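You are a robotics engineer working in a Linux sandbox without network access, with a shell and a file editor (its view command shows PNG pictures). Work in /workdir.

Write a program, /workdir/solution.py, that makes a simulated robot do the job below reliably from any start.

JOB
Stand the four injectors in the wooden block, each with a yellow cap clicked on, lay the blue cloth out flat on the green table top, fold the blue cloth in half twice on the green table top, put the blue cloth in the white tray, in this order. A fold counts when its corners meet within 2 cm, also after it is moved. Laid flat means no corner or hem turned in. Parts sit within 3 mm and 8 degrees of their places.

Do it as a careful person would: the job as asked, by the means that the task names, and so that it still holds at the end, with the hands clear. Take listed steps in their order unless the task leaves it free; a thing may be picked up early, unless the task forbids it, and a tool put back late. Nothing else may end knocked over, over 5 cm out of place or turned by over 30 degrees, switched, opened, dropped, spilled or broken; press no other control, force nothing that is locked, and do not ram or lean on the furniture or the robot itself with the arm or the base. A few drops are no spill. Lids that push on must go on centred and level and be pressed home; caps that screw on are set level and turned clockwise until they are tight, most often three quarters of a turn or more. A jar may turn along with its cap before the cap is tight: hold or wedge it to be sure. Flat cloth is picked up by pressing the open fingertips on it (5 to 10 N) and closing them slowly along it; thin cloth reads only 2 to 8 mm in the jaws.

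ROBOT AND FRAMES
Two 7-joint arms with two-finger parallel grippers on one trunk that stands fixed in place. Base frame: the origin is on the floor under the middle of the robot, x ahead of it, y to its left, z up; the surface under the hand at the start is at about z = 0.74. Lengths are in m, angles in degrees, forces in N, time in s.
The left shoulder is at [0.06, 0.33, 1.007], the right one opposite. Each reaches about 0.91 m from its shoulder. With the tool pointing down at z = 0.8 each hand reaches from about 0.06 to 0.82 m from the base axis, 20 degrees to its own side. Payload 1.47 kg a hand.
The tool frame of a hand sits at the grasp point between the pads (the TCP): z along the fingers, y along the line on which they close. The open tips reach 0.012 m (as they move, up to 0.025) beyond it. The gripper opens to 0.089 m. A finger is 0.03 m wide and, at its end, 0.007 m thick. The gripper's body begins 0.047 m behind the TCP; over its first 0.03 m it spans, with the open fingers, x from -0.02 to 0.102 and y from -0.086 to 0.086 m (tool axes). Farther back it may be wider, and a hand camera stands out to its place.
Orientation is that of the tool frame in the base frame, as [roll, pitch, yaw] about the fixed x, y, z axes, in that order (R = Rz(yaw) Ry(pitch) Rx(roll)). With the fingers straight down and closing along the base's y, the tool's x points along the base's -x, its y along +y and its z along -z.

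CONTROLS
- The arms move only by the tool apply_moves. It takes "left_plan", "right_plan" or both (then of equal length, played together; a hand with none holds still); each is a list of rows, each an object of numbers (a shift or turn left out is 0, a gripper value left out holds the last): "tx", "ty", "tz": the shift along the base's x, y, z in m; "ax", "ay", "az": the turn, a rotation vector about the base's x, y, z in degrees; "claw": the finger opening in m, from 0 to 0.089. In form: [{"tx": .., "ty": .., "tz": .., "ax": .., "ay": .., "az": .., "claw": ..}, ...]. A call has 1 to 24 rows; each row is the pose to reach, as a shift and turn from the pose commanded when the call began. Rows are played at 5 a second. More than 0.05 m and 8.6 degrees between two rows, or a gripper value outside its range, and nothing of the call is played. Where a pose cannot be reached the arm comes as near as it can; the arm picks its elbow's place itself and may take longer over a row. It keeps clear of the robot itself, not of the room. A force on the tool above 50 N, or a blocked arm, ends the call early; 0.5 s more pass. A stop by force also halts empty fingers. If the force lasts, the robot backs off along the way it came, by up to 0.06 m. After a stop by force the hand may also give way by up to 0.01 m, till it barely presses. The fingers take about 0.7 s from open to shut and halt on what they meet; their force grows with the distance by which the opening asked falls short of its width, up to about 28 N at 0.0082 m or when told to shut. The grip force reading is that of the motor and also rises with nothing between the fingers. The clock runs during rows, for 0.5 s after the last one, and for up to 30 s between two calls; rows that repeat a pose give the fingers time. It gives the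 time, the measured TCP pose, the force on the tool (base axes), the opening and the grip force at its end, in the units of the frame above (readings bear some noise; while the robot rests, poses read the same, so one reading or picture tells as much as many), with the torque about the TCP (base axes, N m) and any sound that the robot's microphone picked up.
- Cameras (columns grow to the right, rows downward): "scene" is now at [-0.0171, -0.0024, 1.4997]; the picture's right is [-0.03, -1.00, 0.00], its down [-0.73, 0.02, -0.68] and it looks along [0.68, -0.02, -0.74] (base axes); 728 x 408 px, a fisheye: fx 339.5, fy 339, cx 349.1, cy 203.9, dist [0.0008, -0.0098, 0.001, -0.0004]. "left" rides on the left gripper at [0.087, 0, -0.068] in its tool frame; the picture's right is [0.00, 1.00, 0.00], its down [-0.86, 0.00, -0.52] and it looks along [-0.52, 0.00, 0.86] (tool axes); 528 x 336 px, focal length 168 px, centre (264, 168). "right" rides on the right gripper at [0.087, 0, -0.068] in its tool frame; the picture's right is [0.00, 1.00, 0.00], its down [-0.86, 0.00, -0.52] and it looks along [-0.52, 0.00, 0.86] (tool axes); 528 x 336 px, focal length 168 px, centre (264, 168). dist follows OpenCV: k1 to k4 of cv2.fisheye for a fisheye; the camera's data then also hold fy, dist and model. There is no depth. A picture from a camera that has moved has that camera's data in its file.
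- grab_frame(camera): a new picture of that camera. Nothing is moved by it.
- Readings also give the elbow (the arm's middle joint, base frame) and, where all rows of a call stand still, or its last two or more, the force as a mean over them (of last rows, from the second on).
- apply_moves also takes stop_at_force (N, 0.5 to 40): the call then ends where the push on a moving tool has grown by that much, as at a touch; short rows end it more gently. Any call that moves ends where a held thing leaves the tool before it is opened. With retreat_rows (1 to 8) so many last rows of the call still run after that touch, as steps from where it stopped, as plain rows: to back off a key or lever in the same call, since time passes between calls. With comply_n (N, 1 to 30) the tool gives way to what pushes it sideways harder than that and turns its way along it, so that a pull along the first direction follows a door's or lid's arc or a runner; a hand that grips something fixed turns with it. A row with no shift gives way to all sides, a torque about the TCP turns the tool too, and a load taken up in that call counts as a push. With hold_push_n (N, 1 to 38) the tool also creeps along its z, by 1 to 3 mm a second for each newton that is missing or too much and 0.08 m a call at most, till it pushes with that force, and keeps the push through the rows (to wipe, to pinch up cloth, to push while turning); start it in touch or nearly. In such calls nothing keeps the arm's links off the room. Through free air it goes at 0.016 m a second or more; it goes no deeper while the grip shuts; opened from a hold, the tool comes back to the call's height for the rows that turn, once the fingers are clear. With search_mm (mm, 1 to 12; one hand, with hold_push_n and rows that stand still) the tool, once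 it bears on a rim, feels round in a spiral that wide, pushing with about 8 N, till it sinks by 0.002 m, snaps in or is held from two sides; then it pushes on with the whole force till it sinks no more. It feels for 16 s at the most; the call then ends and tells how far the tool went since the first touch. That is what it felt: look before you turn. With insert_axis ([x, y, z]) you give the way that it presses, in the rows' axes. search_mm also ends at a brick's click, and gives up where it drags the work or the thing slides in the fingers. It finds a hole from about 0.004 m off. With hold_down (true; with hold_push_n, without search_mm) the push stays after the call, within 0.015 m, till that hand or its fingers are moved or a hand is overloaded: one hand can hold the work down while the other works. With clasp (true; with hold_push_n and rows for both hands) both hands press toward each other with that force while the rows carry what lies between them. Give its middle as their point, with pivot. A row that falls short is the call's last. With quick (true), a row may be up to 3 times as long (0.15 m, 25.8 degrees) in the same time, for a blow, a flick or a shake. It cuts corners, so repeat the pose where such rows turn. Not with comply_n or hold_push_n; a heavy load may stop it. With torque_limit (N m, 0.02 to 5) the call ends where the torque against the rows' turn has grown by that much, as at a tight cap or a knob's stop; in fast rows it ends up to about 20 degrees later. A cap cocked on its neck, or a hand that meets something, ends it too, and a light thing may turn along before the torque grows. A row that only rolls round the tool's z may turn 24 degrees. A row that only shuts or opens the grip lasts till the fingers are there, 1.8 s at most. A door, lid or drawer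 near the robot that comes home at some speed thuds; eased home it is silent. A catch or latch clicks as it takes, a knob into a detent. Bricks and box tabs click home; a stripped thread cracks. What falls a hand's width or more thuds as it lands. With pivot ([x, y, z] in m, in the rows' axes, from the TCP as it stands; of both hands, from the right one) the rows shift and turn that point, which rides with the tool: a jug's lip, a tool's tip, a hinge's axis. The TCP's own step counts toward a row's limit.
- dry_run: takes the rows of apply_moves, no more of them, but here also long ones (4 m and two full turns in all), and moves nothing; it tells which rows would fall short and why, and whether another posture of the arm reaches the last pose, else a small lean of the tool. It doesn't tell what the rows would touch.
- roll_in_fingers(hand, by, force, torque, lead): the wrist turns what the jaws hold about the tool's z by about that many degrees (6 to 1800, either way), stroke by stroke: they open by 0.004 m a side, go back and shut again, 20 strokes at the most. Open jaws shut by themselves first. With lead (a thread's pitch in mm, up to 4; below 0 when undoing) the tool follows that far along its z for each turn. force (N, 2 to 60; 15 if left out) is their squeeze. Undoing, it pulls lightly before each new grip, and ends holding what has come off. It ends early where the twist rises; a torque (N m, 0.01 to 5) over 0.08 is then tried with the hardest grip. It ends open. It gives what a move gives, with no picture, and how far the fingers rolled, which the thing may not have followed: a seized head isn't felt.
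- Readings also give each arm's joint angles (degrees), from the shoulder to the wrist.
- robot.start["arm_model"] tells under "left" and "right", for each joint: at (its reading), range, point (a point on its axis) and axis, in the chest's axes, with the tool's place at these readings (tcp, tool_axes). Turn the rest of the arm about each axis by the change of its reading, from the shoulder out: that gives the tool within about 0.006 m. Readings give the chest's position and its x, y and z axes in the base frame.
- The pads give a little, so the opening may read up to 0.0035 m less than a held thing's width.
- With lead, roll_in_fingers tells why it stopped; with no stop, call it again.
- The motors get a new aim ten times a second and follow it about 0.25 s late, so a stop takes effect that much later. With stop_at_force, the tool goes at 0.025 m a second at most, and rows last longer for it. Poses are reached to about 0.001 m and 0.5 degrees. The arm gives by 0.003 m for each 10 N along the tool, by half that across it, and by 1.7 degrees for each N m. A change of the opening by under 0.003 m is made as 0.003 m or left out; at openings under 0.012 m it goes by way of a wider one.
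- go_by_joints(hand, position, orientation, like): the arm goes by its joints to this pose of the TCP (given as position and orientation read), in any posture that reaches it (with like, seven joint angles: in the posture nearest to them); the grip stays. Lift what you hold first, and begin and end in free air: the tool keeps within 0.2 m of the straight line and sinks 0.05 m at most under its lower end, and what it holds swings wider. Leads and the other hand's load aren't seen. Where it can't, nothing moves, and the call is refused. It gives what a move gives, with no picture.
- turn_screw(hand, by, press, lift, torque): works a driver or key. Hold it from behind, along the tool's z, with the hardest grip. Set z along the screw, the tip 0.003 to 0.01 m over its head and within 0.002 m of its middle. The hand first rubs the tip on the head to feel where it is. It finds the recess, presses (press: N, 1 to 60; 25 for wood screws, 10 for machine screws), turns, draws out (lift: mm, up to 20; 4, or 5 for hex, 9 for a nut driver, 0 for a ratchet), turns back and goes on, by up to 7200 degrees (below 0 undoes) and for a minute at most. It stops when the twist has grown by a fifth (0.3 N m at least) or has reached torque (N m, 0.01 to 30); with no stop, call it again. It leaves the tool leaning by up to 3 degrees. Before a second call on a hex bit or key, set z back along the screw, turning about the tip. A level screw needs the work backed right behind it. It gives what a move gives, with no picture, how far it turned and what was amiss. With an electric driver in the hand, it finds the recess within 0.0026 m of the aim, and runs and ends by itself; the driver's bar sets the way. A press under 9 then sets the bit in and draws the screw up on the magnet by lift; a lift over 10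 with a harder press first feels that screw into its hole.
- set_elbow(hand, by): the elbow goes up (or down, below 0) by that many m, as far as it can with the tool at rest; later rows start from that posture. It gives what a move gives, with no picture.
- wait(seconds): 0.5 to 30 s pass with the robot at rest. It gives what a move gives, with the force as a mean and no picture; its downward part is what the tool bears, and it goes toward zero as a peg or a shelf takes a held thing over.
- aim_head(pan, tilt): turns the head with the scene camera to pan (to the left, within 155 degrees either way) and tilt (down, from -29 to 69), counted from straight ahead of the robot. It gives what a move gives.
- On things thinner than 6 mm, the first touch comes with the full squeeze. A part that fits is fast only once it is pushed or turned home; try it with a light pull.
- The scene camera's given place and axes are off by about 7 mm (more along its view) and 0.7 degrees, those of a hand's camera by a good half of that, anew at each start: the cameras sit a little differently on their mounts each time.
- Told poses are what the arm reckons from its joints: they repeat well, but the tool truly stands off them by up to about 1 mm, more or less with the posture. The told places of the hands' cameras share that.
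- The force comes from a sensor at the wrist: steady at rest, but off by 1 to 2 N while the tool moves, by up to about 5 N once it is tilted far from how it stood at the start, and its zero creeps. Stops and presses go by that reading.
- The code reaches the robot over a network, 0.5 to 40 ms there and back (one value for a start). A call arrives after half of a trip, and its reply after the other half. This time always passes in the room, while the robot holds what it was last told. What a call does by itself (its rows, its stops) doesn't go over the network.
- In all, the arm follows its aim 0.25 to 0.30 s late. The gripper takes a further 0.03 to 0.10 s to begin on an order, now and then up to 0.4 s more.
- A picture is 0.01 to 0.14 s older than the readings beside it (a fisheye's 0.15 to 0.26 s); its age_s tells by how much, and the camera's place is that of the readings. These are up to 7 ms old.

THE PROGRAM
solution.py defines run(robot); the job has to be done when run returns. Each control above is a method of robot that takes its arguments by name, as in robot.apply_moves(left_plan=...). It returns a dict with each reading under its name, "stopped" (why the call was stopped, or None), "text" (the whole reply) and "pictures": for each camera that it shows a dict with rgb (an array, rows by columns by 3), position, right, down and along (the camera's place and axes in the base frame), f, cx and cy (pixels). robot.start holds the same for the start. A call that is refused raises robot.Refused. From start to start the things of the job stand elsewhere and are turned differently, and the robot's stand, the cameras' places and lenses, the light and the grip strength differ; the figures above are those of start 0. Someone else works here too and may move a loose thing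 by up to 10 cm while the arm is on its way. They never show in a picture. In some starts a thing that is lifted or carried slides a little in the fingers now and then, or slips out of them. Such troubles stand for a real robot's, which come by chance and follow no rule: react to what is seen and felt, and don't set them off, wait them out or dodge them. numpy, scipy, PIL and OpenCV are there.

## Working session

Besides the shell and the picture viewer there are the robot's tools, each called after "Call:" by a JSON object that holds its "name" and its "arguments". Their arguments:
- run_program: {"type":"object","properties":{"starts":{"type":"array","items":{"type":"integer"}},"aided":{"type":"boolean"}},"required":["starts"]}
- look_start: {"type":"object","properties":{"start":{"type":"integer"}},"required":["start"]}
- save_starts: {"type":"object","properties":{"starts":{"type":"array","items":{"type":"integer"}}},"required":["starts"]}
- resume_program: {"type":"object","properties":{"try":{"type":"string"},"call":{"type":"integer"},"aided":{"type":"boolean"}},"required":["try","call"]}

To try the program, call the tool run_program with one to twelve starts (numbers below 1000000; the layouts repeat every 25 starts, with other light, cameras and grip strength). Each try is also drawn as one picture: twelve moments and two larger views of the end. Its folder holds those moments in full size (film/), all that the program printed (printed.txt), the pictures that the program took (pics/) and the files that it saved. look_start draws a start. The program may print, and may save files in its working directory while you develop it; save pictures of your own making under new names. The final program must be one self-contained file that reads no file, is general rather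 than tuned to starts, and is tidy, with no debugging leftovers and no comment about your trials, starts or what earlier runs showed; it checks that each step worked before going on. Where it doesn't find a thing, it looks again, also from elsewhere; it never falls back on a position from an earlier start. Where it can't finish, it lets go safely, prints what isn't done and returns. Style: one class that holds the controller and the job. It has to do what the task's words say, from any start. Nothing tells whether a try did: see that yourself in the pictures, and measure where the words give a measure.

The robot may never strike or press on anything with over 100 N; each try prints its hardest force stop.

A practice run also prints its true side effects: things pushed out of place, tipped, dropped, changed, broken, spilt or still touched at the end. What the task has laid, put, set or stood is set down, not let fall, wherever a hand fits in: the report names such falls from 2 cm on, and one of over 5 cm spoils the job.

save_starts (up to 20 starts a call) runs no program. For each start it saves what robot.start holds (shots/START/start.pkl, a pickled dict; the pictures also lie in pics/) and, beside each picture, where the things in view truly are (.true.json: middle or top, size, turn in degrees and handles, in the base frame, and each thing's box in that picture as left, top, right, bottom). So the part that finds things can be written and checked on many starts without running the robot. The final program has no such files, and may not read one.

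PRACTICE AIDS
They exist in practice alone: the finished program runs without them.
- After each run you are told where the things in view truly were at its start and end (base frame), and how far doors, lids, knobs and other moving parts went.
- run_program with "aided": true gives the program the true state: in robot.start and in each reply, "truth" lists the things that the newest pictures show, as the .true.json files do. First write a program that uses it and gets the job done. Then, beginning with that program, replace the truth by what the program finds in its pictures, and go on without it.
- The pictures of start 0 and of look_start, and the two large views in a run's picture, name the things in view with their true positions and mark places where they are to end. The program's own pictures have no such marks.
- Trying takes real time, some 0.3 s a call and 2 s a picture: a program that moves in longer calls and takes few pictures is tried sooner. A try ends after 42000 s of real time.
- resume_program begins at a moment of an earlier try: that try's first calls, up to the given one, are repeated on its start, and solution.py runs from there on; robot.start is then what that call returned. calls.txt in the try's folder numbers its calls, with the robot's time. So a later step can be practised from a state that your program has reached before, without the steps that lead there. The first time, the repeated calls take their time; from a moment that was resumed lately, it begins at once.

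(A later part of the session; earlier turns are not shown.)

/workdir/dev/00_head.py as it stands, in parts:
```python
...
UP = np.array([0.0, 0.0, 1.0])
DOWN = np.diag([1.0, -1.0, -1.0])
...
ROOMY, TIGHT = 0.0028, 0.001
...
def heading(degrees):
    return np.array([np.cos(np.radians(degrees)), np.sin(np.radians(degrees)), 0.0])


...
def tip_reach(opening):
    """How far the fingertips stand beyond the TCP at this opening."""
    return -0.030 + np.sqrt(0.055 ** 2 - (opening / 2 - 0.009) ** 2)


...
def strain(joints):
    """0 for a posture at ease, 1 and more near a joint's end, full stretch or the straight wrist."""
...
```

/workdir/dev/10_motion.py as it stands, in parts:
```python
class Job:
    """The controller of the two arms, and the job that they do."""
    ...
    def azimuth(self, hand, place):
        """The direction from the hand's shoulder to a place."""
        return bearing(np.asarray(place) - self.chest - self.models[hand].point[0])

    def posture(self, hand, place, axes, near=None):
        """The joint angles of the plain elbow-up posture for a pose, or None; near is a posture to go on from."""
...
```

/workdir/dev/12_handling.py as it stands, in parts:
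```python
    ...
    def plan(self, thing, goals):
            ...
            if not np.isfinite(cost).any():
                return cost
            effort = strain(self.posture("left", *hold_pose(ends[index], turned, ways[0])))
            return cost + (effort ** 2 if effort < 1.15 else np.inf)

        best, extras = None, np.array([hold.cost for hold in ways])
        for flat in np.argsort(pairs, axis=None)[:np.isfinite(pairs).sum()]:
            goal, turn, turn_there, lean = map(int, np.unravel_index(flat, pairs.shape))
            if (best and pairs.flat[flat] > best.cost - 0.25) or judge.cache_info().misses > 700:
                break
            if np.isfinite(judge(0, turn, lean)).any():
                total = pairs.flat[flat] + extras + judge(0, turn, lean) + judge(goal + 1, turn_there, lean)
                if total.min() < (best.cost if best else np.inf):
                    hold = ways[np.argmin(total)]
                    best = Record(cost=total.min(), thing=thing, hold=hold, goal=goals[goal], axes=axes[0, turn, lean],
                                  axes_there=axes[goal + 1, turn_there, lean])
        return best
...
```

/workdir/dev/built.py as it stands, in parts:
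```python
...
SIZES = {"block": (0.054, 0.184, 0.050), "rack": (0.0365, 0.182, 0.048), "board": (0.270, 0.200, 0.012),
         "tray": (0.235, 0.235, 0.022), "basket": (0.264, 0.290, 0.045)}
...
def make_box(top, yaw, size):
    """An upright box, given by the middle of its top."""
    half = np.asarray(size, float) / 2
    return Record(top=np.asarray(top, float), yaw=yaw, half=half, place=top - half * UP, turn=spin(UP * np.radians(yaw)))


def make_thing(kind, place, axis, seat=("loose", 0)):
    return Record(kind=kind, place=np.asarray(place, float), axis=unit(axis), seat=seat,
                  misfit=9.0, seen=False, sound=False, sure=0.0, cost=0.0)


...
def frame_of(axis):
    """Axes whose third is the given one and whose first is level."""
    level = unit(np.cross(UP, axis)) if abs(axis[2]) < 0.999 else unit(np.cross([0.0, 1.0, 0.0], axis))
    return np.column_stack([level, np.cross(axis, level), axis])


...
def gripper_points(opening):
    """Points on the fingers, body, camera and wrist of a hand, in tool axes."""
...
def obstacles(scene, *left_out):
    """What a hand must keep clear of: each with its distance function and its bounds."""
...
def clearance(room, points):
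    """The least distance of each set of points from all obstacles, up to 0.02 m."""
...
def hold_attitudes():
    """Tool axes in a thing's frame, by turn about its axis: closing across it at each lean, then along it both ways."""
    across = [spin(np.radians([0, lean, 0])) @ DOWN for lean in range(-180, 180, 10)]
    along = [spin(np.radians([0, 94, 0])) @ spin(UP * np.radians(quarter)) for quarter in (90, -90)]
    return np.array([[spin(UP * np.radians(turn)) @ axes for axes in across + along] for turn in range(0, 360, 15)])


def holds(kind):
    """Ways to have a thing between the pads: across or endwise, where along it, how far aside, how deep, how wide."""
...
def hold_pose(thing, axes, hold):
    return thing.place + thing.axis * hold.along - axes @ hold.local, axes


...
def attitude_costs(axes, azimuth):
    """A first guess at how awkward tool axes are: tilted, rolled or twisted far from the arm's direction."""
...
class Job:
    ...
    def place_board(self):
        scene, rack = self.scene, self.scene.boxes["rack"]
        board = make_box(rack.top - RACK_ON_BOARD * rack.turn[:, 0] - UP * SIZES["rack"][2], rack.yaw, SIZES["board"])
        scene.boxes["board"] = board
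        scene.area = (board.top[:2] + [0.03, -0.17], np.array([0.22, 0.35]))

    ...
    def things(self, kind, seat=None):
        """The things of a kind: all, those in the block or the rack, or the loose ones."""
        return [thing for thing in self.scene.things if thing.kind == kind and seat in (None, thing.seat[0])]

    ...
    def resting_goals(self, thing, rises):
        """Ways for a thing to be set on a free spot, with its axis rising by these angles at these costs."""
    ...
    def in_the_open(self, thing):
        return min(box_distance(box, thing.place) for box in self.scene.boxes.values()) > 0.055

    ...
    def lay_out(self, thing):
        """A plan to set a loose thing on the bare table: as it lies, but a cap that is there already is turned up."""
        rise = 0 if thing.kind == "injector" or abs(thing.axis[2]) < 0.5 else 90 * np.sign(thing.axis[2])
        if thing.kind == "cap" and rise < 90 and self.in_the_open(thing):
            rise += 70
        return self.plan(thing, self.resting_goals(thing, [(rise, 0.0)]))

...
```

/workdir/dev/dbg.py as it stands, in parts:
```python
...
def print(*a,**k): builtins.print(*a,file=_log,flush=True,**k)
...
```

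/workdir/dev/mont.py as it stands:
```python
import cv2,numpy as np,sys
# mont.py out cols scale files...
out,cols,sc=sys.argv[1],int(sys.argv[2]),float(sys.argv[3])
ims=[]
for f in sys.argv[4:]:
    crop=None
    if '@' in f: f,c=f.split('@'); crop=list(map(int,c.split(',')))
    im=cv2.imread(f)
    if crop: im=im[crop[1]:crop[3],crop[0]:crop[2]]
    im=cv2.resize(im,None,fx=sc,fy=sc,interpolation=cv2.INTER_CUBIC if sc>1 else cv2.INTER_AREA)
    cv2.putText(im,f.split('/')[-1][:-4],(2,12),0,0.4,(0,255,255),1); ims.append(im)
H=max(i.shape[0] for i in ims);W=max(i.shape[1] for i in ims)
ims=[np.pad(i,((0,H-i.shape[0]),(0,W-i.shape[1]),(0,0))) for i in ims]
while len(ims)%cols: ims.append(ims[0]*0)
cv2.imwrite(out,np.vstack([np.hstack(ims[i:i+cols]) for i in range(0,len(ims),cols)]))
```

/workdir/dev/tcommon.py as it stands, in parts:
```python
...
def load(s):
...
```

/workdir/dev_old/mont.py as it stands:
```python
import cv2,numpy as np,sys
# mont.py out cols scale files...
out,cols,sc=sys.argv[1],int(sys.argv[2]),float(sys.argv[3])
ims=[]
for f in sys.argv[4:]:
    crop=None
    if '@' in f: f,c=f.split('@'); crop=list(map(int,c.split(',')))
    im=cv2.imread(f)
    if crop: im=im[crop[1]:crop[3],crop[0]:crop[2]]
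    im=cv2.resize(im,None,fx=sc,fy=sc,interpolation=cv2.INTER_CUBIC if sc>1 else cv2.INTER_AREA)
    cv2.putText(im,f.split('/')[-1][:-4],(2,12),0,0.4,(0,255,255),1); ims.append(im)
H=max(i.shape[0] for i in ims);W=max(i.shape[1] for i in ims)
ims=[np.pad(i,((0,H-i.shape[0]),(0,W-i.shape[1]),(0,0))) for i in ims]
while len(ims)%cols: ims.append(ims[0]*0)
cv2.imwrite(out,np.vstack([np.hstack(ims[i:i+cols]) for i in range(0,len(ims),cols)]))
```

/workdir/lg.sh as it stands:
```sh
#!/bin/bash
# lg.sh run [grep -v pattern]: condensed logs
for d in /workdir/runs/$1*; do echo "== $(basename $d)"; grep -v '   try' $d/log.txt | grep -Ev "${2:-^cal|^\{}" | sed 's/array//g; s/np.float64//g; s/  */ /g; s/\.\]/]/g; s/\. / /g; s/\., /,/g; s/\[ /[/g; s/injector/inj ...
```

```bash
cd /workdir && ls runs | tail -8; ./lg.sh 027_start37 '^cal|^\{' 190 | head -70; ./lg.sh 027_start39 '^cal|^\{' 190 | head -70
```

```text
026_start37
026_start39
027_start26
027_start27
027_start28
027_start29
027_start37
027_start39
== 027_start37
#55 S5 blk(-12,0)-2 ir0 i(50,-61,34)158!err5 i(51,72,12)108 i(31,21,12)88 c(-123,-133,-5)v c(-86,-57,7)^ c(-59,85,7)^ c(-100,111,-4)-74
 refit cap [0.003 0.0044 0 ] [-0 -0 -1] mis 0.38 sure 1.01 True
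 #59 TAKE c(-120,-129,-5) c0.8 (0,20,0) -> (-30,20,0) (-25,-195,-5) (0,10,29)
#84 S5 blk(-12,1)-2 ir0 i(51,-61,34)158!err5 i(52,72,12)109 i(31,21,12)88 c(-86,-57,7)^ c(-26,-196,-4)67!tilt180 c(-59,86,7)^ c(-101,112,-4)-14
 #88 TAKE c(-84,-56,7) c0.8 (-30,20,0) -> (-45,20,0) (-70,-270,-5) (0,10,29)
#113 S5 blk(-12,2)-2 ir0 i(51,-60,35)158!err6 i(51,73,12)109 i(31,22,12)88 c(-26,-197,-5)v c(-71,-269,-5)^ c(-59,87,7)^ c(-101,112,-4)-12
 #117 TAKE c(-59,87,7) c0.6 (0,10,0) -> (-30,10,0) (50,-225,-5) (0,10,29)
 hover [-0 -0 0] mis 0.00 False
#142 S5 blk(-13,1)-2 ir0 i(50,-61,34)158!err5 i(50,70,19)107!err6 i(30,21,12)88 c(-71,-271,-5)^ c(-26,-196,-4)63!tilt180 c(50,-228,-4)89!tilt0 c(-101,112,-4)-16
 #148 TAKE i(50,-61,33) c1.1 (-22,16,0) -> (-121,-20,0) (140,-300,0) (12,0,39)
 hover [0.005 -0.0007 0 ] mis 0.13 True
#173 S5 blk(-15,0)-3 ir0 i(143,-306,0)58 i(51,71,12)109 i(30,21,12)88 c(-26,-198,-5)v c(-71,-271,-5)^ c(50,-228,-4)82!tilt0 c(-101,111,-4)102
 #173 TAKE i(90,68,50) c0.2 (15,0,0) -> (15,0,0) (-11,69,52) (19,0,39)
 sink 0.0005114766094039824 [-0.3 0.2 -1.5] 0.0244
#196 S5 blk(-15,-1)-3 ib0 i(143,-307,0)58 i(51,70,12)109 i(30,20,12)89 c(-26,-199,-5)v c(-72,-272,-5)^ c(50,-229,-4)101!tilt0 c(-101,110,-4)101
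 slide basket [0.0003 0.04 0 ] 0.003982484509499307 [0.4431 0.4537 0.799 ]
#217 S5 blk(-14,0)-3 ib0 i(143,-305,0)58 i(31,21,12)89 i(51,70,18)107!err5!tilt90 c(-26,-197,-5)v c(-71,-270,-4)33!tilt0 c(51,-227,-4)90!tilt0 c(-101,110,-4)-80
 refit cap [-0.0003 -0.0007 0 ] [0.0154 0.9999 0 ] mis 0.18 sure 0.00 True
 #228 TAKE c(-101,109,-4) c2.0 (-92,-10,0) -> (-159,-10,0) (5,-300,-3) (0,10,29)
#253 S5 blk(-15,-1)-3 ib0 i(143,-306,0)58 i(51,70,12)109 i(30,21,12)88 c(-26,-198,-5)v c(-71,-271,-5)^ c(3,-303,-4)105 c(50,-228,-4)90!tilt0
 slide block [-0.0599 0.0027 -0 ] 0.016422274302904476 [0.4164 0.3238 0.8105]
#274 S5 blk(-75,2)-3 ib0 i(143,-306,0)58 i(52,69,12)108 i(32,20,12)88 c(-26,-198,-5)v c(-71,-271,-5)^ c(3,-303,-4)105 c(50,-228,-4)103!tilt0
 #282 TAKE i(30,20,12) c1.4 (89,10,0) -> (-113,10,0) (-70,-390,0) (-20,0,33)
 hover [0.0006 -0.0032 0 ] mis 0.10 True
#309 S5 blk(-75,3)-3 ib0 i(144,-306,0)58 i(52,70,19)107!err6!tilt90 i(-71,-390,0)-113 c(-26,-197,-5)v c(-71,-271,-5)^ c(4,-302,-4)105 c(51,-227,-4)94!tilt0
 refit inj [-0.0011 0.0008 -0.0069] [-0.3324 0.9432 0 ] mis 0.11 sure 0.00 True
 #317 TAKE i(51,70,12) c2.2 (-71,-20,0) -> (44,-20,0) (35,-420,0) (26,0,32)
#343 S5 blk(-75,2)-3 ib0 i(143,-306,0)58 i(37,-428,0)-135 i(-72,-390,0)-113 c(-26,-198,-5)v c(-71,-271,-5)^ c(3,-303,-4)105 c(50,-228,-4)83!tilt0
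 slide basket [-0.0005 -0.0401 -0 ] 0.02 [0.4236 0.494 0.799 ]
#364 S5 blk(-75,3)-3 ib0 i(144,-306,0)58 i(27,-432,13)58!err18!tilt90 i(-71,-389,0)-113 c(-71,-271,-5)^ c(3,-302,-4)106 c(51,-228,-4)104!tilt0 c(-26,-196,-4)68!tilt180
 slide block [0.0597 -0.0021 -0 ] 0.02 [0.3556 0.3268 0.8105]
#385 S5 blk(-15,0)-3 ib0 i(144,-306,0)58 i(28,-438,0)48!err16 i(-71,-389,0)-113 c(-71,-271,-5)^ c(3,-303,-4)105 c(-26,-198,-5)v c(51,-228,-4)82!tilt0
 #391 TAKE i(142,-304,0) c2.5 (59,30,0) -> (60,-60,0) (-14,23,52) (19,0,39)
 hover [-0.0079 -0.013 0 ] mis 0.20 True
#410 S5 blk(-16,0)-3 ib0 i(144,-305,0)58 i(37,-427,0)-135 i(-72,-389,0)-113 c(-71,-271,-5)^ c(3,-302,-4)102 c(-26,-196,-4)64!tilt180 c(50,-227,-4)105!tilt0
 #416 TAKE i(37,-425,0) c2.6 (45,-30,0) -> (-60,60,0) (-17,-22,52) (19,0,39)
 sink 0.0016557383047020036 [-1 0.4 0.2] 0.0249
#442 S5 blk(-16,0)-3 ib0ib2 i(143,-306,0)58 i(-72,-390,0)-113 c(-71,-271,-5)^ c(-26,-197,-4)67!tilt180 c(3,-303,-4)104 c(50,-228,-4)92!tilt0
 #448 TAKE i(-71,-390,0) c2.5 (-113,30,0) -> (90,-60,0) (-15,23,52) (19,0,39)
 hover [0.0027 0.0069 0 ] mis 0.21 True
#466 S5 blk(-16,-1)-3 ib0ib2 i(143,-306,0)58 i(-72,-391,0)-113 c(-27,-197,-4)68!tilt180 c(-72,-272,-5)^ c(3,-303,-4)104 c(50,-228,-4)88!tilt0
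 #472 TAKE i(141,-304,0) c2.5 (-121,-30,0) -> (-30,60,0) (-20,-70,52) (19,0,39)
 sink -0.0007442616952979542 [-0.5 0.8 -0.5] 0.0252
#497 S5 blk(-16,0)-3 ib0ib2ib3 i(-71,-389,0)-113 c(-26,-197,-4)86!tilt180 c(-71,-271,-5)^ c(3,-303,-4)105 c(51,-228,-4)87!tilt0
 #503 TAKE i(-70,-390,0) c0.7 (67,-10,0) -> (-141,-10,0) (-25,-420,0) (19,0,39)
 #505 TEXT left hand out of reach, approached as far as the arm can: row 7 (row 7: joint 1 at its end (1 is at the shoulder); short by 0.006 m and 7.0 degrees)
 #505 SHORT left [0.3488 -0.0929 0.8104] [0.353 -0.0874 0.8105] [175.2 -80.4 -87.9 107.4 -82.4 98 162.7]
#520 S5 blk(-15,0)-3 ib0ib2ib3 i(-71,-391,0)-113 c(-26,-197,-4)66!tilt180 c(-71,-272,-5)^ c(3,-304,-4)106 c(51,-229,-4)92!tilt0
 #526 TAKE i(-71,-391,0) c0.8 (-113,0,0) -> (-141,0,0) (-25,-420,0) (19,0,39)
#551 S5 blk(-16,0)-3 ib0ib2ib3 i(-26,-420,0)-142 c(-26,-198,-5)v c(-71,-272,-5)^ c(3,-303,-4)105 c(51,-228,-4)82!tilt0
 #557 TAKE i(-26,-418,0) c0.6 (38,0,0) -> (-143,0,0) (-70,-390,0) (19,0,39)
 hover [-0.0014 -0.0003 0 ] mis 0.23 False
#576 S5 blk(-16,0)-3 ib0ib2ib3 i(-26,-420,0)-142 c(-25,-198,-5)v c(-71,-272,-5)^ c(3,-303,-4)104 c(51,-229,-4)95!tilt0
 #582 TAKE i(-26,-418,0) c0.6 (-141,0,0) -> (-143,0,0) (-70,-390,0) (19,0,39)
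#607 S5 blk(-16,0)-3 ib0ib2ib3 i(-73,-394,0)37!err6 c(-26,-198,-5)v c(-71,-271,-5)^ c(3,-303,-4)106 c(51,-228,-4)87!tilt0
 #613 TAKE i(-72,-392,0) c0.7 (-141,0,0) -> (-141,0,0) (-25,-420,0) (19,0,39)
#638 S5 blk(-16,1)-3 ib0ib2ib3 i(-23,-420,0)-143 c(-25,-196,-4)-103!tilt180 c(-71,-271,-5)^ c(3,-303,-4)104 c(51,-228,-4)92!tilt0
 #644 TAKE i(-22,-418,0) c0.6 (-143,0,0) -> (-143,0,0) (-70,-390,0) (19,0,39)
#669 S5 blk(-16,-1)-3 ib0ib2ib3 i(-72,-392,0)-142 c(-26,-199,-5)v c(-71,-272,-5)^ c(3,-304,-4)104 c(51,-229,-4)89!tilt0
 #675 TAKE i(-70,-391,0) c0.7 (-143,0,0) -> (-141,0,0) (-25,-420,0) (19,0,39)
#700 S5 blk(-16,1)-3 ib0ib2ib3 i(-25,-421,0)-141 c(-26,-197,-5)v c(-71,-271,-5)^ c(3,-302,-4)103 c(51,-228,-4)90!tilt0
 #706 TAKE i(-24,-419,0) c0.6 (-142,0,0) -> (-143,0,0) (-70,-390,0) (19,0,39)
#731 S5 blk(-16,0)-3 ib0ib2ib3 i(-71,-391,0)-142 c(-26,-198,-5)v c(-71,-271,-5)^ c(3,-303,-4)104 c(51,-228,-4)91!tilt0
 #737 TAKE i(-70,-390,0) c0.7 (-143,0,0) -> (-141,0,0) (-25,-420,0) (19,0,39)
#762 S5 blk(-16,0)-3 ib0ib2ib3 i(-25,-422,0)-142 c(-26,-197,-4)70!tilt180 c(-71,-272,-5)^ c(3,-303,-4)106 c(51,-228,-4)93!tilt0
 #768 TAKE i(-24,-420,0) c0.6 (-142,0,0) -> (-143,0,0) (-70,-390,0) (19,0,39)
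#793 S5 blk(-15,0)-3 ib0ib2ib3 i(-72,-392,0)-143 c(-71,-272,-5)^ c(-26,-199,-4)82!tilt180 c(3,-303,-4)105 c(51,-228,-4)83!tilt0
 #799 TAKE i(-71,-391,0) c0.7 (-143,0,0) -> (-141,0,0) (-25,-420,0) (19,0,39)
Traceback (most recent call last):
== 027_start39
#61 S7 blk(-11,1)-1 ir0 i(62,-1,12)121 i(59,58,18)-32!err6!tilt90 i(-80,114,0)-2 c(-129,30,7)^ c(-95,-22,7)^ c(-84,46,7)^ c(109,-23,7)^
 #64 TAKE c(-129,29,7) c0.8 (0,10,0) -> (-30,10,0) (-70,-195,-5) (0,0,29)
#95 S7 blk(-11,1)-1 ir0 i(62,-1,12)121 i(63,57,12)149 i(-80,115,0)-2 c(-95,-21,7)^ c(-71,-194,-5)^ c(-84,47,7)^ c(109,-23,7)^
 #99 TAKE c(-94,-22,7) c0.5 (-15,10,0) -> (-30,10,0) (20,-195,-5) (0,0,29)
#130 S7 blk(-11,1)-1 ir0 i(40,68,12)-26!err23 i(61,-1,12)121 i(-80,115,0)-2 c(-71,-195,-5)^ c(18,-195,-5)^ c(-84,47,7)^ c(108,-23,7)^
 #133 TAKE c(-85,45,7) c0.5 (0,10,0) -> (-45,10,0) (-70,-270,-5) (0,0,29)
#164 S7 blk(-11,0)-1 ir0 i(57,59,19)-32!err8!tilt90 i(62,-2,12)121 i(-80,114,0)-2 c(-71,-195,-5)^ c(19,-196,-5)^ c(-70,-270,-5)^ c(108,-24,7)^
 #164 TAKE i(90,68,50) c0.1 (0,0,0) -> (0,0,0) (-10,69,52) (19,0,39)
 sink 0.00041147660940399344 [-0.1 0.3 -2.4] 0.022
#193 S7 blk(-11,0)-0 ib0 i(58,58,18)-31!err6!tilt90 i(62,-1,12)121 i(-80,114,0)-1 c(18,-196,-5)^ c(-71,-195,-5)^ c(-71,-270,-5)^ c(108,-23,7)^
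 slide block [-0.06 0.0005 -0 ] 0.02 [0.4691 0.2755 0.8105]
#220 S7 blk(-71,1)-1 ib0 i(65,54,12)149 i(63,-3,12)120 i(-82,110,4)-4!tilt92 c(-71,-196,-5)^ c(18,-196,-5)^ c(-70,-271,-5)^ c(108,-24,7)^
 slide basket [0.0003 0.04 0 ] 0.014500206253606285 [0.4699 0.4066 0.799 ]
#247 S7 blk(-71,2)-1 ib0 i(65,54,12)149 i(62,-3,12)120 i(-82,111,0)-4!tilt90 c(-71,-195,-5)^ c(18,-196,-5)^ c(-71,-271,-5)^ c(108,-24,7)^
 refit inj [-0.0008 0.0004 0.0001] [1 -0.001 0 ] mis 0.22 sure 0.00 True
 #253 TAKE i(-83,111,0) c1.7 (-90,-15,-4) -> (-36,0,-4) (65,-300,0) E (8,-5,87)
 hover [0.0028 -0.0019 0 ] mis 0.12 True
#284 S7 blk(-71,2)-1 ib0 i(63,-299,0)54 i(63,-3,12)120!err4 i(65,55,12)149!err4 c(-71,-195,-5)^ c(18,-196,-5)^ c(-71,-270,-5)^ c(108,-24,7)^
 #290 TAKE i(63,54,12) c1.8 (-32,0,0) -> (-141,0,0) (-55,-390,0) (26,0,39)
 blocked [0.0012 0 0.0088]
#317 S7 blk(-71,2)-1 ib0 i(64,-299,0)54 i(65,55,12)149 i(63,-3,12)123 c(18,-196,-5)^ c(-71,-195,-5)^ c(-70,-270,-5)^ c(108,-23,7)^
 #323 TAKE i(63,55,12) c2.7 (149,0,0) -> (-141,0,0) (-55,-390,0) (26,0,32)
 hover [0.0072 -0.0055 0 ] mis 0.09 True
 #332 TEXT left hand out of reach, approached as far as the arm can: row 21 (row 21: joint 1 at its end (1 is at the shoulder); short by 0.01 m and 4.0 degrees)
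 #333 TEXT left hand out of reach, approached as far as the arm can: row 1 (row 1: joint 1 at its end (1 is at the shoulder); short by 0.031 m and 4.0 degrees)
 #333 SHORT left [0.4048 -0.1316 0.7942] [0.4078 -0.1208 0.8541] [175 -71.2 -91.9 97 -71.7 85.5 -45.7]
 #334 TEXT left hand out of reach, approached as far as the arm can: row 4 (row 4: joint 1 at its end (1 is at the shoulder); short by 0.005 m and 0.0 degrees)
 #334 SHORT left [0.4048 -0.1316 0.7742] [0.4089 -0.1221 0.8436] [175.3 -77.2 -88.6 96.8 -77.3 89.4 -44.5]
#366 S10 blk(-71,2)-1 ib0 i(64,-5,12)124!err6 i(64,-299,0)54 i(-73,-368,2)-138!tilt90 c(-71,-195,-5)^ c(19,-196,-5)^ c(-70,-270,-5)^ c(108,-23,7)^
 slide block [0.0602 -0.001 -0 ] 0.02 [0.4092 0.2767 0.8105]
#402 S10 blk(-11,0)-1 ib0 i(63,-3,12)125!err4 i(64,-299,0)54 i(-73,-368,0)-137 c(-71,-195,-5)^ c(19,-196,-5)^ c(-70,-270,-5)^ c(108,-23,8)20!tilt0
 slide block [-0.06 0.001 -0 ] 0.02 [0.4692 0.2752 0.8105]
#438 S10 blk(-71,2)-1 ib0 i(64,-299,0)54 i(64,-4,12)124!err6 i(-73,-368,0)-138 c(-71,-195,-5)^ c(19,-195,-5)^ c(-70,-269,-5)^ c(109,-23,7)^
 slide basket [-0.0006 -0.04 -0 ] 0.02 [0.4705 0.4466 0.799 ]
#474 S10 blk(-71,2)-2 ib0 i(64,-4,12)124!err6 i(64,-299,0)54 i(-74,-368,1)-138!tilt90 c(-71,-195,-5)^ c(19,-195,-5)^ c(-70,-269,-5)^ c(109,-23,7)^
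 slide block [0.0601 -0.0008 -0 ] 0.02 [0.4088 0.2768 0.8105]
#510 S10 blk(-12,0)-2 ib0 i(64,-299,0)54 i(63,-3,12)124!err4 i(-74,-368,1)-138!tilt90 c(-71,-195,-5)^ c(18,-195,-5)^ c(-70,-269,-5)^ c(109,-23,8)-29!tilt0
 slide block [-0.06 0.0016 -0 ] 0.02 [0.468 0.275 0.8105]
#546 S10 blk(-72,2)-2 ib0 i(63,-299,0)54 i(64,-5,12)124!err5 i(-73,-368,0)-138 c(-71,-195,-5)^ c(19,-196,-5)^ c(-70,-270,-5)^ c(108,-23,8)12!tilt0
 slide block [0.0599 -0.0016 -0 ] 0.02 [0.4077 0.2772 0.8105]
#582 S10 blk(-13,0)-2 ib0 i(63,-3,12)125 i(64,-299,0)54 i(-73,-369,0)-138!tilt90 c(-71,-195,-5)^ c(19,-196,-5)^ c(-70,-270,-5)^ c(108,-24,7)^
 slide block [-0.0599 0.0025 -0 ] 0.02 [0.4673 0.2754 0.8105]
#618 S10 blk(-73,3)-3 ib0 i(63,-4,12)124!err5 i(63,-299,0)54 i(-74,-368,3)-138!tilt90 c(-71,-195,-5)^ c(-70,-270,-5)^ c(18,-196,-5)^ c(108,-24,8)9!tilt0
 slide block [0.06 -0.0019 -0 ] 0.02 [0.4076 0.2779 0.8105]
#654 S10 blk(-13,0)-3 ib0 i(63,-4,12)125!err5 i(63,-299,0)54 i(-74,-368,1)-138!tilt90 c(-71,-195,-5)^ c(18,-195,-5)^ c(-70,-270,-5)^ c(109,-24,8)13!tilt0
 slide block [-0.0599 0.0031 -0 ] 0.02 [0.4672 0.2748 0.8105]
#690 S10 blk(-73,4)-4 ib0 i(63,-299,0)54 i(64,-4,12)124!err6 i(-74,-368,2)-138!tilt90 c(-71,-195,-5)^ c(18,-195,-5)^ c(-71,-270,-5)^ c(108,-23,7)^
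 slide block [0.0594 -0.0024 -0 ] 0.02 [0.4074 0.2783 0.8105]
#726 S10 blk(-14,1)-4 ib0 i(63,-4,12)125!err4 i(63,-299,0)54 i(-74,-369,0)-138!tilt90 c(-71,-195,-5)^ c(18,-195,-5)^ c(-70,-270,-5)^ c(108,-23,7)^
 slide block [-0.0599 0.0039 -0 ] 0.02 [0.4661 0.2758 0.8105]
#762 S10 blk(-74,6)-4 ib0 i(64,-299,0)54 i(64,-4,12)124!err6 i(-74,-368,2)-138!tilt90 c(-71,-195,-5)^ c(19,-196,-5)^ c(-70,-269,-5)^ c(109,-23,8)12!tilt0
 slide block [0.0601 -0.0036 -0 ] 0.02 [0.4064 0.2801 0.8105]
#798 S10 blk(-14,1)-5 ib0 i(63,-299,0)54 i(63,-3,12)124!err4 i(-73,-368,2)-138!tilt90 c(-71,-195,-5)^ c(19,-196,-5)^ c(-71,-270,-5)^ c(108,-24,7)^
 slide block [-0.0598 0.0051 -0 ] 0.02 [0.4663 0.276 0.8105]
Traceback (most recent call last):
 File "solution.py", line 1498, in run
 j.stand_injs(); print('DONE',j.n,j.state['clock'])
 ~~~~~~~~~~~~~~~~~^^
 File "solution.py", line 1431, in stand_injs
 idle = 0 if self.next_step() else idle + 1
 ~~~~~~~~~~~~~~^^
 File "solution.py", line 1404, in next_step
 if any(map(self.make_room, cramped + standing)) or any(map(self.move_out, standing)):
 ~~~^^^^^^^^^^^^^^^^^^^^^^^^^^^^^^^^^^^^^^^^^
 File "solution.py", line 1393, in make_room
 return any(self.slide(name, by) for name, by in slides)
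 File "solution.py", line 1393, in <genexpr>
 return any(self.slide(name, by) for name, by in slides)
 ~~~~~~~~~~^^^^^^^^^^
```

```bash
cd /workdir && ls runs/027_start*/survey*.pkl; cat dev/tcommon.py dev/t4.py; ./lg.sh 027_start28 '^cal|^\{' 190 | tail -22
```

```text
runs/027_start27/survey383.pkl
runs/027_start27/survey546.pkl
runs/027_start27/survey633.pkl
import pickle,time,sys,glob
exec(''.join(open(p).read() for p in sorted(glob.glob('/workdir/dev/0[0-9]_*.py'))))
np.set_printoptions(precision=3,suppress=True,linewidth=200)
E=pickle.load(open('/workdir/data/E.pkl','rb'))
def load(s):
    D=pickle.load(open('/workdir/data/d%d.pkl'%s,'rb')); V={}
    for t,p in D.items():
        v=make_view(p,E[s,p['hand']]); V[t]=v
    for h in HANDS:
        c=np.median(np.vstack([v.rgb[is_green(v.rgb)&v.free] for t,v in V.items() if t.startswith('cal_'+h)]),axis=0)
        for t,v in V.items():
            if D[t]['hand']==h: V[t]=make_view(D[t],E[s,h],np.array([86,110,90],np.float32)/c)
    T={}
    for p in D.values():
        for t in p['truth']: T[(t['name'],tuple(t.get('centre',t.get('top'))))]=t
    return V,list(T.values())
def tile(ims,cols,sc=1,name='/workdir/pics/m.png'):
    ims=[np.clip(i if i.ndim==3 else np.dstack([i]*3),0,255).astype(np.uint8) for i in ims]
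    ims=[cv2.resize(i,None,fx=sc,fy=sc,interpolation=cv2.INTER_CUBIC) for i in ims]
    H=max(i.shape[0] for i in ims);W=max(i.shape[1] for i in ims)
    ims=[np.pad(i,((0,H-i.shape[0]),(0,W-i.shape[1]),(0,0))) for i in ims]
    while len(ims)%cols: ims.append(ims[0]*0)
    cv2.imwrite(name,np.vstack([np.hstack(ims[i:i+cols]) for i in range(0,len(ims),cols)])[...,::-1])
DEBUG=0
exec(open('/workdir/dev/tcommon.py').read())
import json,re
R='/workdir/runs/025_start2/pics/'
def lv(n,g=1.0):
    p=json.load(open(R+'%03d_left.json'%n)); p['rgb']=cv2.imread(R+'%03d_left.png'%n)[...,::-1]
    return read_colours(make_view(p,np.array([0.0012,-0.0018,0.0018,0.0011,-0.0061,0.0029]),g))
ns=sorted(int(f.split('/')[-1].split('_')[0]) for f in glob.glob(R+'*_left.png'))
v=lv(ns[1]); g=TABLE_COLOUR/np.median(v.rgb[is_green(v.rgb)&v.free],axis=0); print(g)
IM=[]
for n,p in ((935,[0.5713,-0.054,0.7524]),(982,[0.527,-0.049,0.7524])):
  for m in [m for m in ns if m>n-3][:4]:
    v=lv(m,g); c=project(v,p).astype(int); 
    if not(0<c[0]<528 and 0<c[1]<336): continue
    cr=lambda im:np.pad(im,((60,60),(60,60))+((0,0),)*(im.ndim-2))[c[1]:c[1]+120,c[0]:c[0]+120]
    IM+=[cr(v.rgb)*1.3,cr(v.maps['injector'])*255]
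tile(IM,8,1.5)
IM=[]
def maps(v,p):
    c=project(v,p).astype(int)
    cr=lambda im:np.pad(im,((45,45),(45,45))+((0,0),)*(im.ndim-2))[c[1]:c[1]+90,c[0]:c[0]+90]
    red,blue=tints(cv2.GaussianBlur(v.rgb,(0,0),0.6))
    green=ramp(-red-blue,0.09,0.2)*ramp(-red,-0.02,0.04)
    return [cr(v.rgb)*1.3,cr(v.maps['injector'])*255,cr(128+(red+blue)*500),cr(v.maps['injector']*(1-green))*255]
for m in [m for m in ns if m>932][:3]: IM+=maps(lv(m,g),[0.5713,-0.054,0.7524])
for s,k,i in ((2,'top3',0),(10,'top3',0),(3,'top3',0),(2,'side',0),(10,'top0',0),(3,'top2',0),(3,'side',0),(10,'side',0),(6,'top0',0)):
    V,T=load(s); v=read_colours(V[k]); t=sorted([t for t in T if t['name']=='tested injector' and t['tilt']>45],key=lambda t:t['centre'][2])[0]
    IM+=maps(v,t['centre'])
tile(IM,12,1.3)
 File "solution.py", line 1431, in stand_injs
 idle = 0 if self.next_step() else idle + 1
 ~~~~~~~~~~~~~~^^
 File "solution.py", line 1419, in next_step
 return any(map(self.put_on, ready["cap"]))
 File "solution.py", line 1340, in put_on
 if not self.examine(cap):
 ~~~~~~~~~~~~^^^^^
 File "solution.py", line 1250, in examine
 views.append(self.watch("left", thing.place + UP * 0.11 + ends * 0.09, thing.place + lattice((-0.02, 0.02), (-0.02, 0.02), [0])))
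 ~~~~~~~~~~^^^^^^^^^^^^^^^^^^^^^^^^^^^^^^^^^^^^^^^^^^^^^^^^^^^^^^^^^^^^^^^^^^^^^^^^^^^^^^^^^^^^^^^^^^^^^^^^^^^^^^^^^
 File "solution.py", line 932, in watch
 return self.view(hand)
 ~~~~~~~~~^^^^^^
 File "solution.py", line 901, in view
 self.call("wait", seconds=0.5)
 ~~~~~~~~~^^^^^^^^^^^^^^^^^^^^^
 File "solution.py", line 1447, in call
 if s.n>s.limit: raise RuntimeError('call limit')
 ^^^^^^^^^^^^^^^^^^^^^^^^^^^^^^^^
RuntimeError: call limit
```

```bash
cd /workdir && df -h . | tail -1; nproc; ./lg.sh 027_start28 '^cal|^\{' 190 | head -48 | tail -26; ls runs/027_start28/pics | tail -5; head -3 runs/027_start28/log.txt; sed -n '500,506p' runs/027_start37/calls.txt | cut -c1-200
```

```text
/dev/vda        252G  2.4G   79G   3% /
2
#317 S10 blk(-8,0)-0 ir2 i(94,-300,0)52 i(-59,-374,0)36 i(15,-461,0)100!err10 c(21,-208,-4)142 c(-56,-195,-5)^ c(-87,-268,-5)^ c(-145,111,-4)137
 #317 TAKE i(90,-23,50) c0.3 (-15,0,0) -> (0,0,0) (-8,69,52) (19,0,39)
 sink 0.00021147660940390445 [0.2 0 -1.7] 0.0244
#355 S10 blk(-8,0)-0 ib0 i(94,-300,0)52 i(-60,-374,0)37!tilt90 i(16,-463,0)100!err12 c(-56,-195,-5)^ c(21,-208,-4)140 c(-145,111,-4)137 c(-87,-268,-5)^
 slide basket [-0 0.04 0 ] 0.0045491922904191545 [0.4408 0.4051 0.799 ]
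#391 S10 blk(-8,0)-0 ib0 i(94,-300,0)52 i(-60,-374,0)37!tilt90 i(15,-455,0)-80 c(21,-208,-4)141 c(-56,-195,-5)^ c(-145,111,-4)144 c(-87,-269,-5)^
 #400 TAKE c(-144,109,-4) c1.3 (-45,10,0) -> (-42,10,0) (5,-285,-3) (0,0,29)
#440 S10 blk(-8,0)-0 ib0 i(94,-300,0)52 i(-59,-374,0)36 i(16,-461,0)100!err10 c(21,-209,-4)142 c(-56,-195,-5)^ c(4,-284,-4)137 c(-86,-269,-5)^
 slide basket [-0.0007 -0.04 -0 ] 0.02 [0.4215 0.4451 0.799 ]
#476 S10 blk(-8,0)-0 ib0 i(94,-300,0)52 i(-60,-374,0)37!tilt90 i(16,-463,0)101!err11 c(21,-209,-4)142 c(-56,-195,-5)^ c(-87,-269,-5)^ c(4,-284,-4)136
 #482 TAKE i(95,-299,0) c2.2 (-126,-30,0) -> (-120,60,0) (-8,23,52) (19,0,39)
 sink 0.028755738304702017 [0.4 -0.3 -2.3] 0.0252
 sink 0.0021557383047019485 [1.1 -0.2 -1.1] 0.0252
#525 S10 blk(-7,0)-0 ib0ib1 i(-59,-374,0)36 i(17,-462,0)101!err11 c(-56,-195,-5)^ c(21,-208,-4)142 c(-87,-268,-5)^ c(4,-283,-4)136
 refit inj [0.003 0.0015 0 ] [0.8046 0.5938 0 ] mis 0.21 sure 0.00 True
 #531 TAKE i(-56,-372,0) c2.0 (-144,-30,0) -> (-60,60,0) (-7,-23,52) (19,0,39)
 hover [-0.0004 -0.0001 0 ] mis 0.25 False
#564 S10 blk(-7,0)-0 ib0ib1 i(-60,-375,0)37!tilt90 i(16,-465,0)100!err14 c(-56,-195,-5)^ c(21,-208,-4)141 c(-86,-269,-5)^ c(4,-284,-4)137
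 refit inj [0.0036 0.0021 0.0007] [0.8036 0.5952 0 ] mis 0.21 sure 0.00 True
 #570 TAKE i(-56,-372,0) c2.5 (37,30,0) -> (60,-60,0) (-7,-23,52) (19,0,39)
 hover [-0.0162 -0.0116 0 ] mis 0.25 False
 sink 0.028755738304702017 [0.5 -0.9 -0.9] 0.022
 sink 0.0016557383047020036 [0.1 -0.3 0.3] 0.022
#600 S5 blk(-7,3)0 ib0ib1ib2 i(17,-465,0)102!err14 c(-56,-195,-5)^ c(-87,-269,-5)^ c(4,-284,-4)-122 c(21,-209,-4)-111
 #604 TEXT left hand out of reach, approached as far as the arm can: row 3 (row 3: joint 1 at its end (1 is at the shoulder); short by 0.004 m and 1.0 degrees)
 #604 SHORT left [0.4918 -0.1771 0.8244] [0.4772 -0.1392 0.809 ] [175.4 -78.7 -97.3 85 -68.3 74.8 -41.4]
851_left.png
855_left.json
855_left.png
858_left.json
858_left.png
cal right [-0.0007 -0.0035  0.005   0.0011  0.0038 -0.0043] 0.000132535737696865
cal left [ 0.0028 -0.0002  0.0036  0.005  -0.0048 -0.0028] 0.00010192841452075913
{'block': (array([0.422, 0.275, 0.802]), 0.1), 'rack': (array([0.52 , 0.274, 0.8  ]), -0.3), 'tray': (array([0.693, 0.214, 0.762]), -2.1), 'basket': (array([0.421, 0.547, 0.785]), 0.1), 'board': (array([0.43 , 0.275, 0.752]), -0.3)} [ 0.4462 -0.4003  0.79  ]
500 792.7 s grab_frame
501 795.2 s apply_moves
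502 796.2 s wait
503 796.2 s grab_frame
504 802.4 s apply_moves
505 804.4 s apply_moves
506 809.6 s apply_moves
```

```bash
cd /workdir && wc -l runs/027_start28/calls.txt; tail -3 runs/027_start28/calls.txt; ls runs/027_start28/pics | head -8;  ./lg.sh 027_start28 '^cal|^\{' 190 | head -70 | tail -21
```

```text
800 runs/027_start28/calls.txt
798 1262.8 s wait
799 1262.8 s grab_frame
800 1264.7 s apply_moves
000_left.json
000_left.png
000_right.json
000_right.png
000_scene.json
000_scene.png
007_left.json
007_left.png
 #606 TAKE i(16,-458,0) c0.2 (-78,0,0) -> (40,0,0) (20,-405,0) (19,0,39)
 #607 TEXT left hand out of reach, approached as far as the arm can: row 1 (row 1: joint 1 at its end (1 is at the shoulder); short by 0.004 m and 4.0 degrees)
 #607 SHORT left [0.4415 -0.1649 0.8083] [0.4738 -0.1407 0.809 ] [175.4 -84.8 -90.6 85.3 -76.9 81 -35.1]
#622 S5 blk(-6,3)0 ib0ib1ib2 i(15,-455,0)-81!err5 c(-56,-194,-5)^ c(4,-284,-4)-123 c(-87,-269,-5)^ c(21,-208,-4)-114
 refit inj [0.0008 0.0043 0 ] [0.1798 -0.9837 0 ] mis 0.16 sure 0.00 True
 #628 TAKE i(15,-451,0) c1.2 (10,0,4) -> (-50,0,4) (20,-405,0) E (8,0,87)
 hover [-0.0024 0.0016 0 ] mis 0.31 False
#653 S5 blk(-7,3)0 ib0ib1ib2 i(18,-405,0)-140 c(-56,-195,-5)^ c(-87,-270,-5)^ c(4,-284,-4)58 c(21,-209,-4)-112
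 #659 TAKE i(19,-404,0) c1.9 (41,-30,0) -> (-30,60,0) (-6,-66,52) (19,0,39)
 sink 0.028055738304701983 [0 -0.6 0 ] 0.0224
 sink 0.0006557383047020027 [-0.9 -1.1 -0.1] 0.022
#687 S5 blk(-8,3)-1 ib0ib1ib2ib3 c(-56,-195,-5)^ c(-87,-269,-5)^ c(4,-284,-4)58 c(21,-209,-4)-114
 #690 TAKE c(-55,-196,-5) c0.4 (-45,10,0) -> (0,10,0) (-7,72,94) (0,0,29)
 cap touch [0.0002 -0.0003 0.0083]
 #700 STOP apply_moves stopped in row 3 (left hand): it sank and bears again, or is held from two sides; the commanded pose is now the measured one
 #700 TEXT the left tool went since the first touch: [-0.0023, 0.0, -0.0099]
 #700 TEXT heard: snap
 cap search [-0.0016 -0.0006 -0.0017] [-0.3 -0.4 0.2]
 press [0.0001 -0.0001 -0.0016] heard: snap
#720 S5 blk(-8,3)-1 ib0cb0ib1ib2ib3 c(-87,-269,-5)^ c(5,-284,-4)58 c(21,-209,-4)-112
 #723 TAKE c(-85,-269,-5) c0.4 (-45,10,0) -> (0,10,0) (-8,26,94) (0,0,29)
```

```bash
cd /workdir && ./lg.sh 027_start28 '^cal|^\{' 190 | head -84 | tail -13; python3 dev/mont.py pics/m.png 4 1.0 $(ls runs/027_start28/pics/*.png | tail -8 | sed 's/$/@110,20,420,260/')
```

```text
 #733 STOP apply_moves stopped in row 3 (left hand): it sank and bears again, or is held from two sides; the commanded pose is now the measured one
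 #733 TEXT the left tool went since the first touch: [-0.0017, -0.0001, -0.0096]
 #733 TEXT heard: snap
 cap search [-0.001 -0 0.0019] [-0.2 -0.2 -0.3]
 press [-0.0001 0.0001 -0.0017] heard: snap
#753 S5 blk(-8,3)-1 ib0cb0ib1cb1ib2ib3 c(5,-284,-4)-122 c(21,-208,-4)-110
 refit cap [0.0011 0.0006 0 ] [-0.7255 0.6882 0 ] mis 0.15 sure 0.00 True
 refit cap [0.0015 0.0003 0 ] [-0.8089 0.5879 0 ] mis 0.19 sure 0.00 True
#787 S5 blk(-8,3)-1 ib0cb0ib1cb1ib2ib3 c(5,-284,-4)58 c(21,-209,-4)-112
 refit cap [0.0011 0.0003 0 ] [-0.7197 0.6943 0 ] mis 0.17 sure 0.00 True
 refit cap [0.0015 0.0003 0 ] [-0.8051 0.5932 0 ] mis 0.20 sure 0.00 True
Traceback (most recent call last):
 File "solution.py", line 1498, in run
```

View /workdir/pics/m.png

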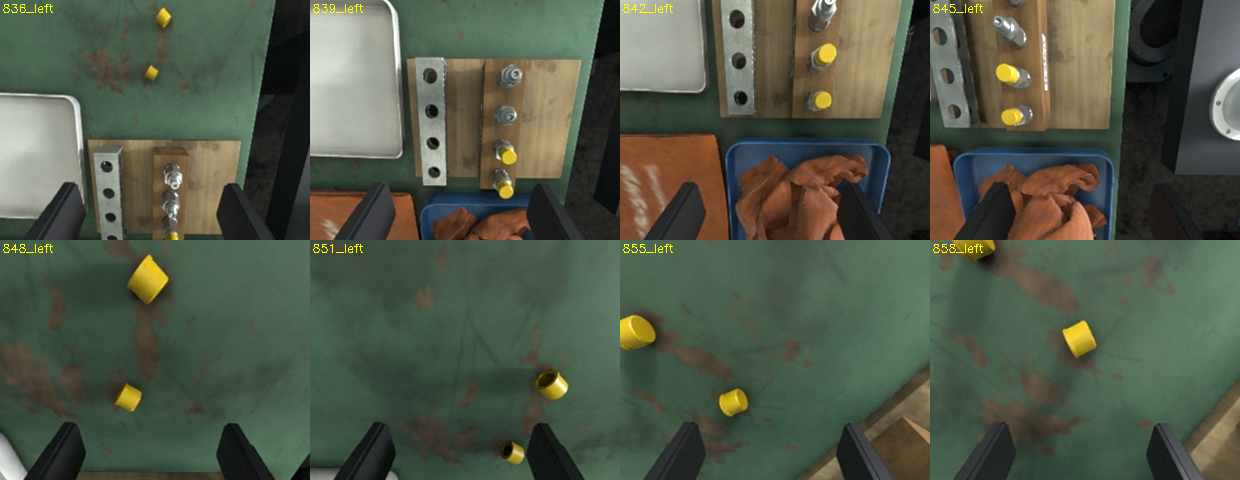

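```bash
cd /workdir && ls shots | head -30 | tr '\n' ' '; cat > dev/off.py <<'EOF'
import pickle,time,sys,glob,json
DEBUG=1
exec(''.join(open(p).read() for p in sorted(glob.glob('/workdir/dev/[0-9][0-9]_*.py'))))
np.set_printoptions(precision=3,suppress=True,linewidth=200)
class R: start=pickle.load(open('/workdir/shots/0/start.pkl','rb'))
def synth(bx,by,things,blk=(-8,0),tray=(0.26,-0.06),basket=0):
    j=Job(R); sc=j.scene; b=np.array([bx,by,0.752])
    sc.boxes={'block':make_box(b+[blk[0]/1000,blk[1]/1000,0.05],0,SIZES['block']),'rack':make_box(b+[0.09,0,0.048],0,SIZES['rack']),'tray':make_box(b+[*tray,0.01],0,SIZES['tray']),'basket':make_box(b+[-0.01,0.272+basket,0.033],0,SIZES['basket'])}
    j.place_board(); sc.edges=np.array([[-1,0,-(bx-0.16)],[0,-1,-(by-0.785)]]); sc.views=[]
    for k,p,a in things:
        sc.things.append(make_thing({'i':'injector','c':'cap'}[k],b+np.array(p)/1000,UP if a=='^' else -UP if a=='v' else heading(a)))
    return j
A=lambda m:'(%d,%d,%d)'%tuple(Rotation.from_matrix(m@DOWN).as_euler('ZYX',degrees=True).round())
def show(p):
    print(None if p is None else ('c%.1f'%p.cost,A(p.axes),A(p.axes_there),p.goal.place,p.goal.axis,vars(p.hold)))
EOF
cat > /tmp/t.py <<'EOF'
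exec(open('/workdir/dev/off.py').read())
evidence=lambda v,c,p:(np.zeros(p.shape[:-1]),0)
j=synth(0.43,0.275,[('c',(5,-284,-3.5),137),('c',(21,-208,-3.5),142)])
for lr in (ROOMY,TIGHT):
    j.least_room=lr; t=time.time(); print(j.in_the_open(j.scene.things[0])); show(j.lay_out(j.scene.things[0])); print(time.time()-t)
j=synth(0.48,0.275,[('c',(108,-23,7),'^'),('i',(63,-3,12.4),123)],blk=(-71,0),tray=(0.28,-0.05))
for lr in (ROOMY,TIGHT):
  for th in j.scene.things:
    j.least_room=lr; t=time.time();  show(j.lay_out(th)); print(time.time()-t)
EOF
python3 /tmp/t.py
```

```text
0 1 10 11 12 13 14 2 3 4 5 6 7 8 9 True
None
0.5127782821655273
True
None
1.0074121952056885
None
1.3220117092132568
None
0.810248851776123
None
1.2999327182769775
None
0.8027336597442627
```

```bash
cd /workdir && sed -i 's/misses > 700/misses > 5000/' dev/12_handling.py && python3 /tmp/t.py
```

```text
True
None
0.5055160522460938
True
None
0.979738712310791
None
1.2794413566589355
None
0.8148322105407715
None
1.2790184020996094
None
0.7754988670349121
```

```bash
cd /workdir && cat > /tmp/t.py <<'EOF'
exec(open('/workdir/dev/off.py').read())
evidence=lambda v,c,p:(np.zeros(p.shape[:-1]),0)
def probe(j,th,n=12):
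    room=obstacles(j.scene,th); ways=holds(th.kind); out=[]
    for axes in (frame_of(th.axis)@hold_attitudes()).reshape(-1,3,3):
        if not np.isfinite(attitude_costs(axes,j.azimuth('left',th.place))): continue
        endwise=abs(axes[:,1]@th.axis)>0.5
        for h in ways:
            if h.endwise!=endwise: continue
            body=hold_pose(th,axes,h)[0]+gripper_points(h.opening)@axes.T
            c=clearance(room,np.array([body-axes[:,2]*b for b in (0,0.008,0.02,0.04)])).min()
            out.append((c,A(axes),h.endwise,h.along,h.local[0],round(tip_reach(h.width)-h.local[2],4),h.opening,strain(j.posture('left',*hold_pose(th,axes,h))) if c>0 else 0))
    out.sort(key=lambda o:-o[0]); seen=set()
    for o in out:
        if o[1] not in seen and len(seen)<n: seen.add(o[1]); print('  %.4f'%o[0],*o[1:])
j=synth(0.43,0.275,[('c',(5,-284,-3.5),137)])
probe(j,j.scene.things[0],5)
for g in j.resting_goals(j.scene.things[0],[(70,0)])[1:2]: print(g.place,g.axis); probe(j,g,8)
j=synth(0.48,0.275,[('c',(108,-23,7),'^'),('i',(63,-3,12.4),123)],blk=(-71,0),tray=(0.28,-0.05))
for th in j.scene.things: print(th.kind); probe(j,th,4)
EOF
python3 /tmp/t.py
```

```text
  0.0093 (-43,0,0) 0 0.0 0.0 0.0005 0.029 0.48055898350861503
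  0.0084 (-43,-10,0) 0 0.0 -0.01 0.0005 0.029 0.99418218219001
  0.0084 (-43,10,0) 0 0.0 0.01 0.0005 0.029 0.0
  0.0078 (-133,0,4) 1 0.0 0.0 0.0005 0.02 0.7037302548223464
  0.0078 (47,0,-4) 1 0.0 0.0 0.0005 0.02 0.7041706958636579
[ 0.435 -0.01   0.752] [ 0.253 -0.23   0.94 ]
  0.0059 (48,0,20) 0 0.0 0.0 0.0005 0.029 0.0
  0.0059 (-132,0,-20) 0 0.0 0.0 0.0005 0.029 0.0
  0.0057 (-42,0,0) 0 0.0 -0.005 0.0005 0.029 0.44479438474839245
  0.0057 (62,-5,19) 0 0.0 -0.01 0.0005 0.029 0.0
  0.0057 (-118,5,-19) 0 0.0 0.01 0.0005 0.029 0.0
  0.0057 (-42,10,0) 0 0.0 -0.01 0.0005 0.029 0.0
  0.0057 (-26,19,5) 0 0.0 0.0 0.0005 0.029 0.0
  0.0056 (-42,-10,0) 0 0.0 -0.005 0.0005 0.029 0.9914091997475486
cap
  -0.0008 (0,20,0) 0 0.0 -0.01 0.0005 0.029 0
  -0.0017 (0,10,0) 0 0.0 -0.01 0.004 0.029 0
  -0.0022 (0,30,0) 0 0.0 -0.005 0.0005 0.029 0
  -0.0026 (15,20,0) 0 0.0 -0.01 0.002 0.023 0
injector
  -0.0013 (-57,0,30) 0 0.026 0.0 0.003 0.032 0
  -0.0013 (123,0,-30) 0 0.026 0.0 0.003 0.032 0
  -0.0020 (-65,-29,17) 0 0.026 0.0 0.003 0.032 0
  -0.0020 (115,29,-17) 0 0.026 0.0 0.003 0.032 0
```

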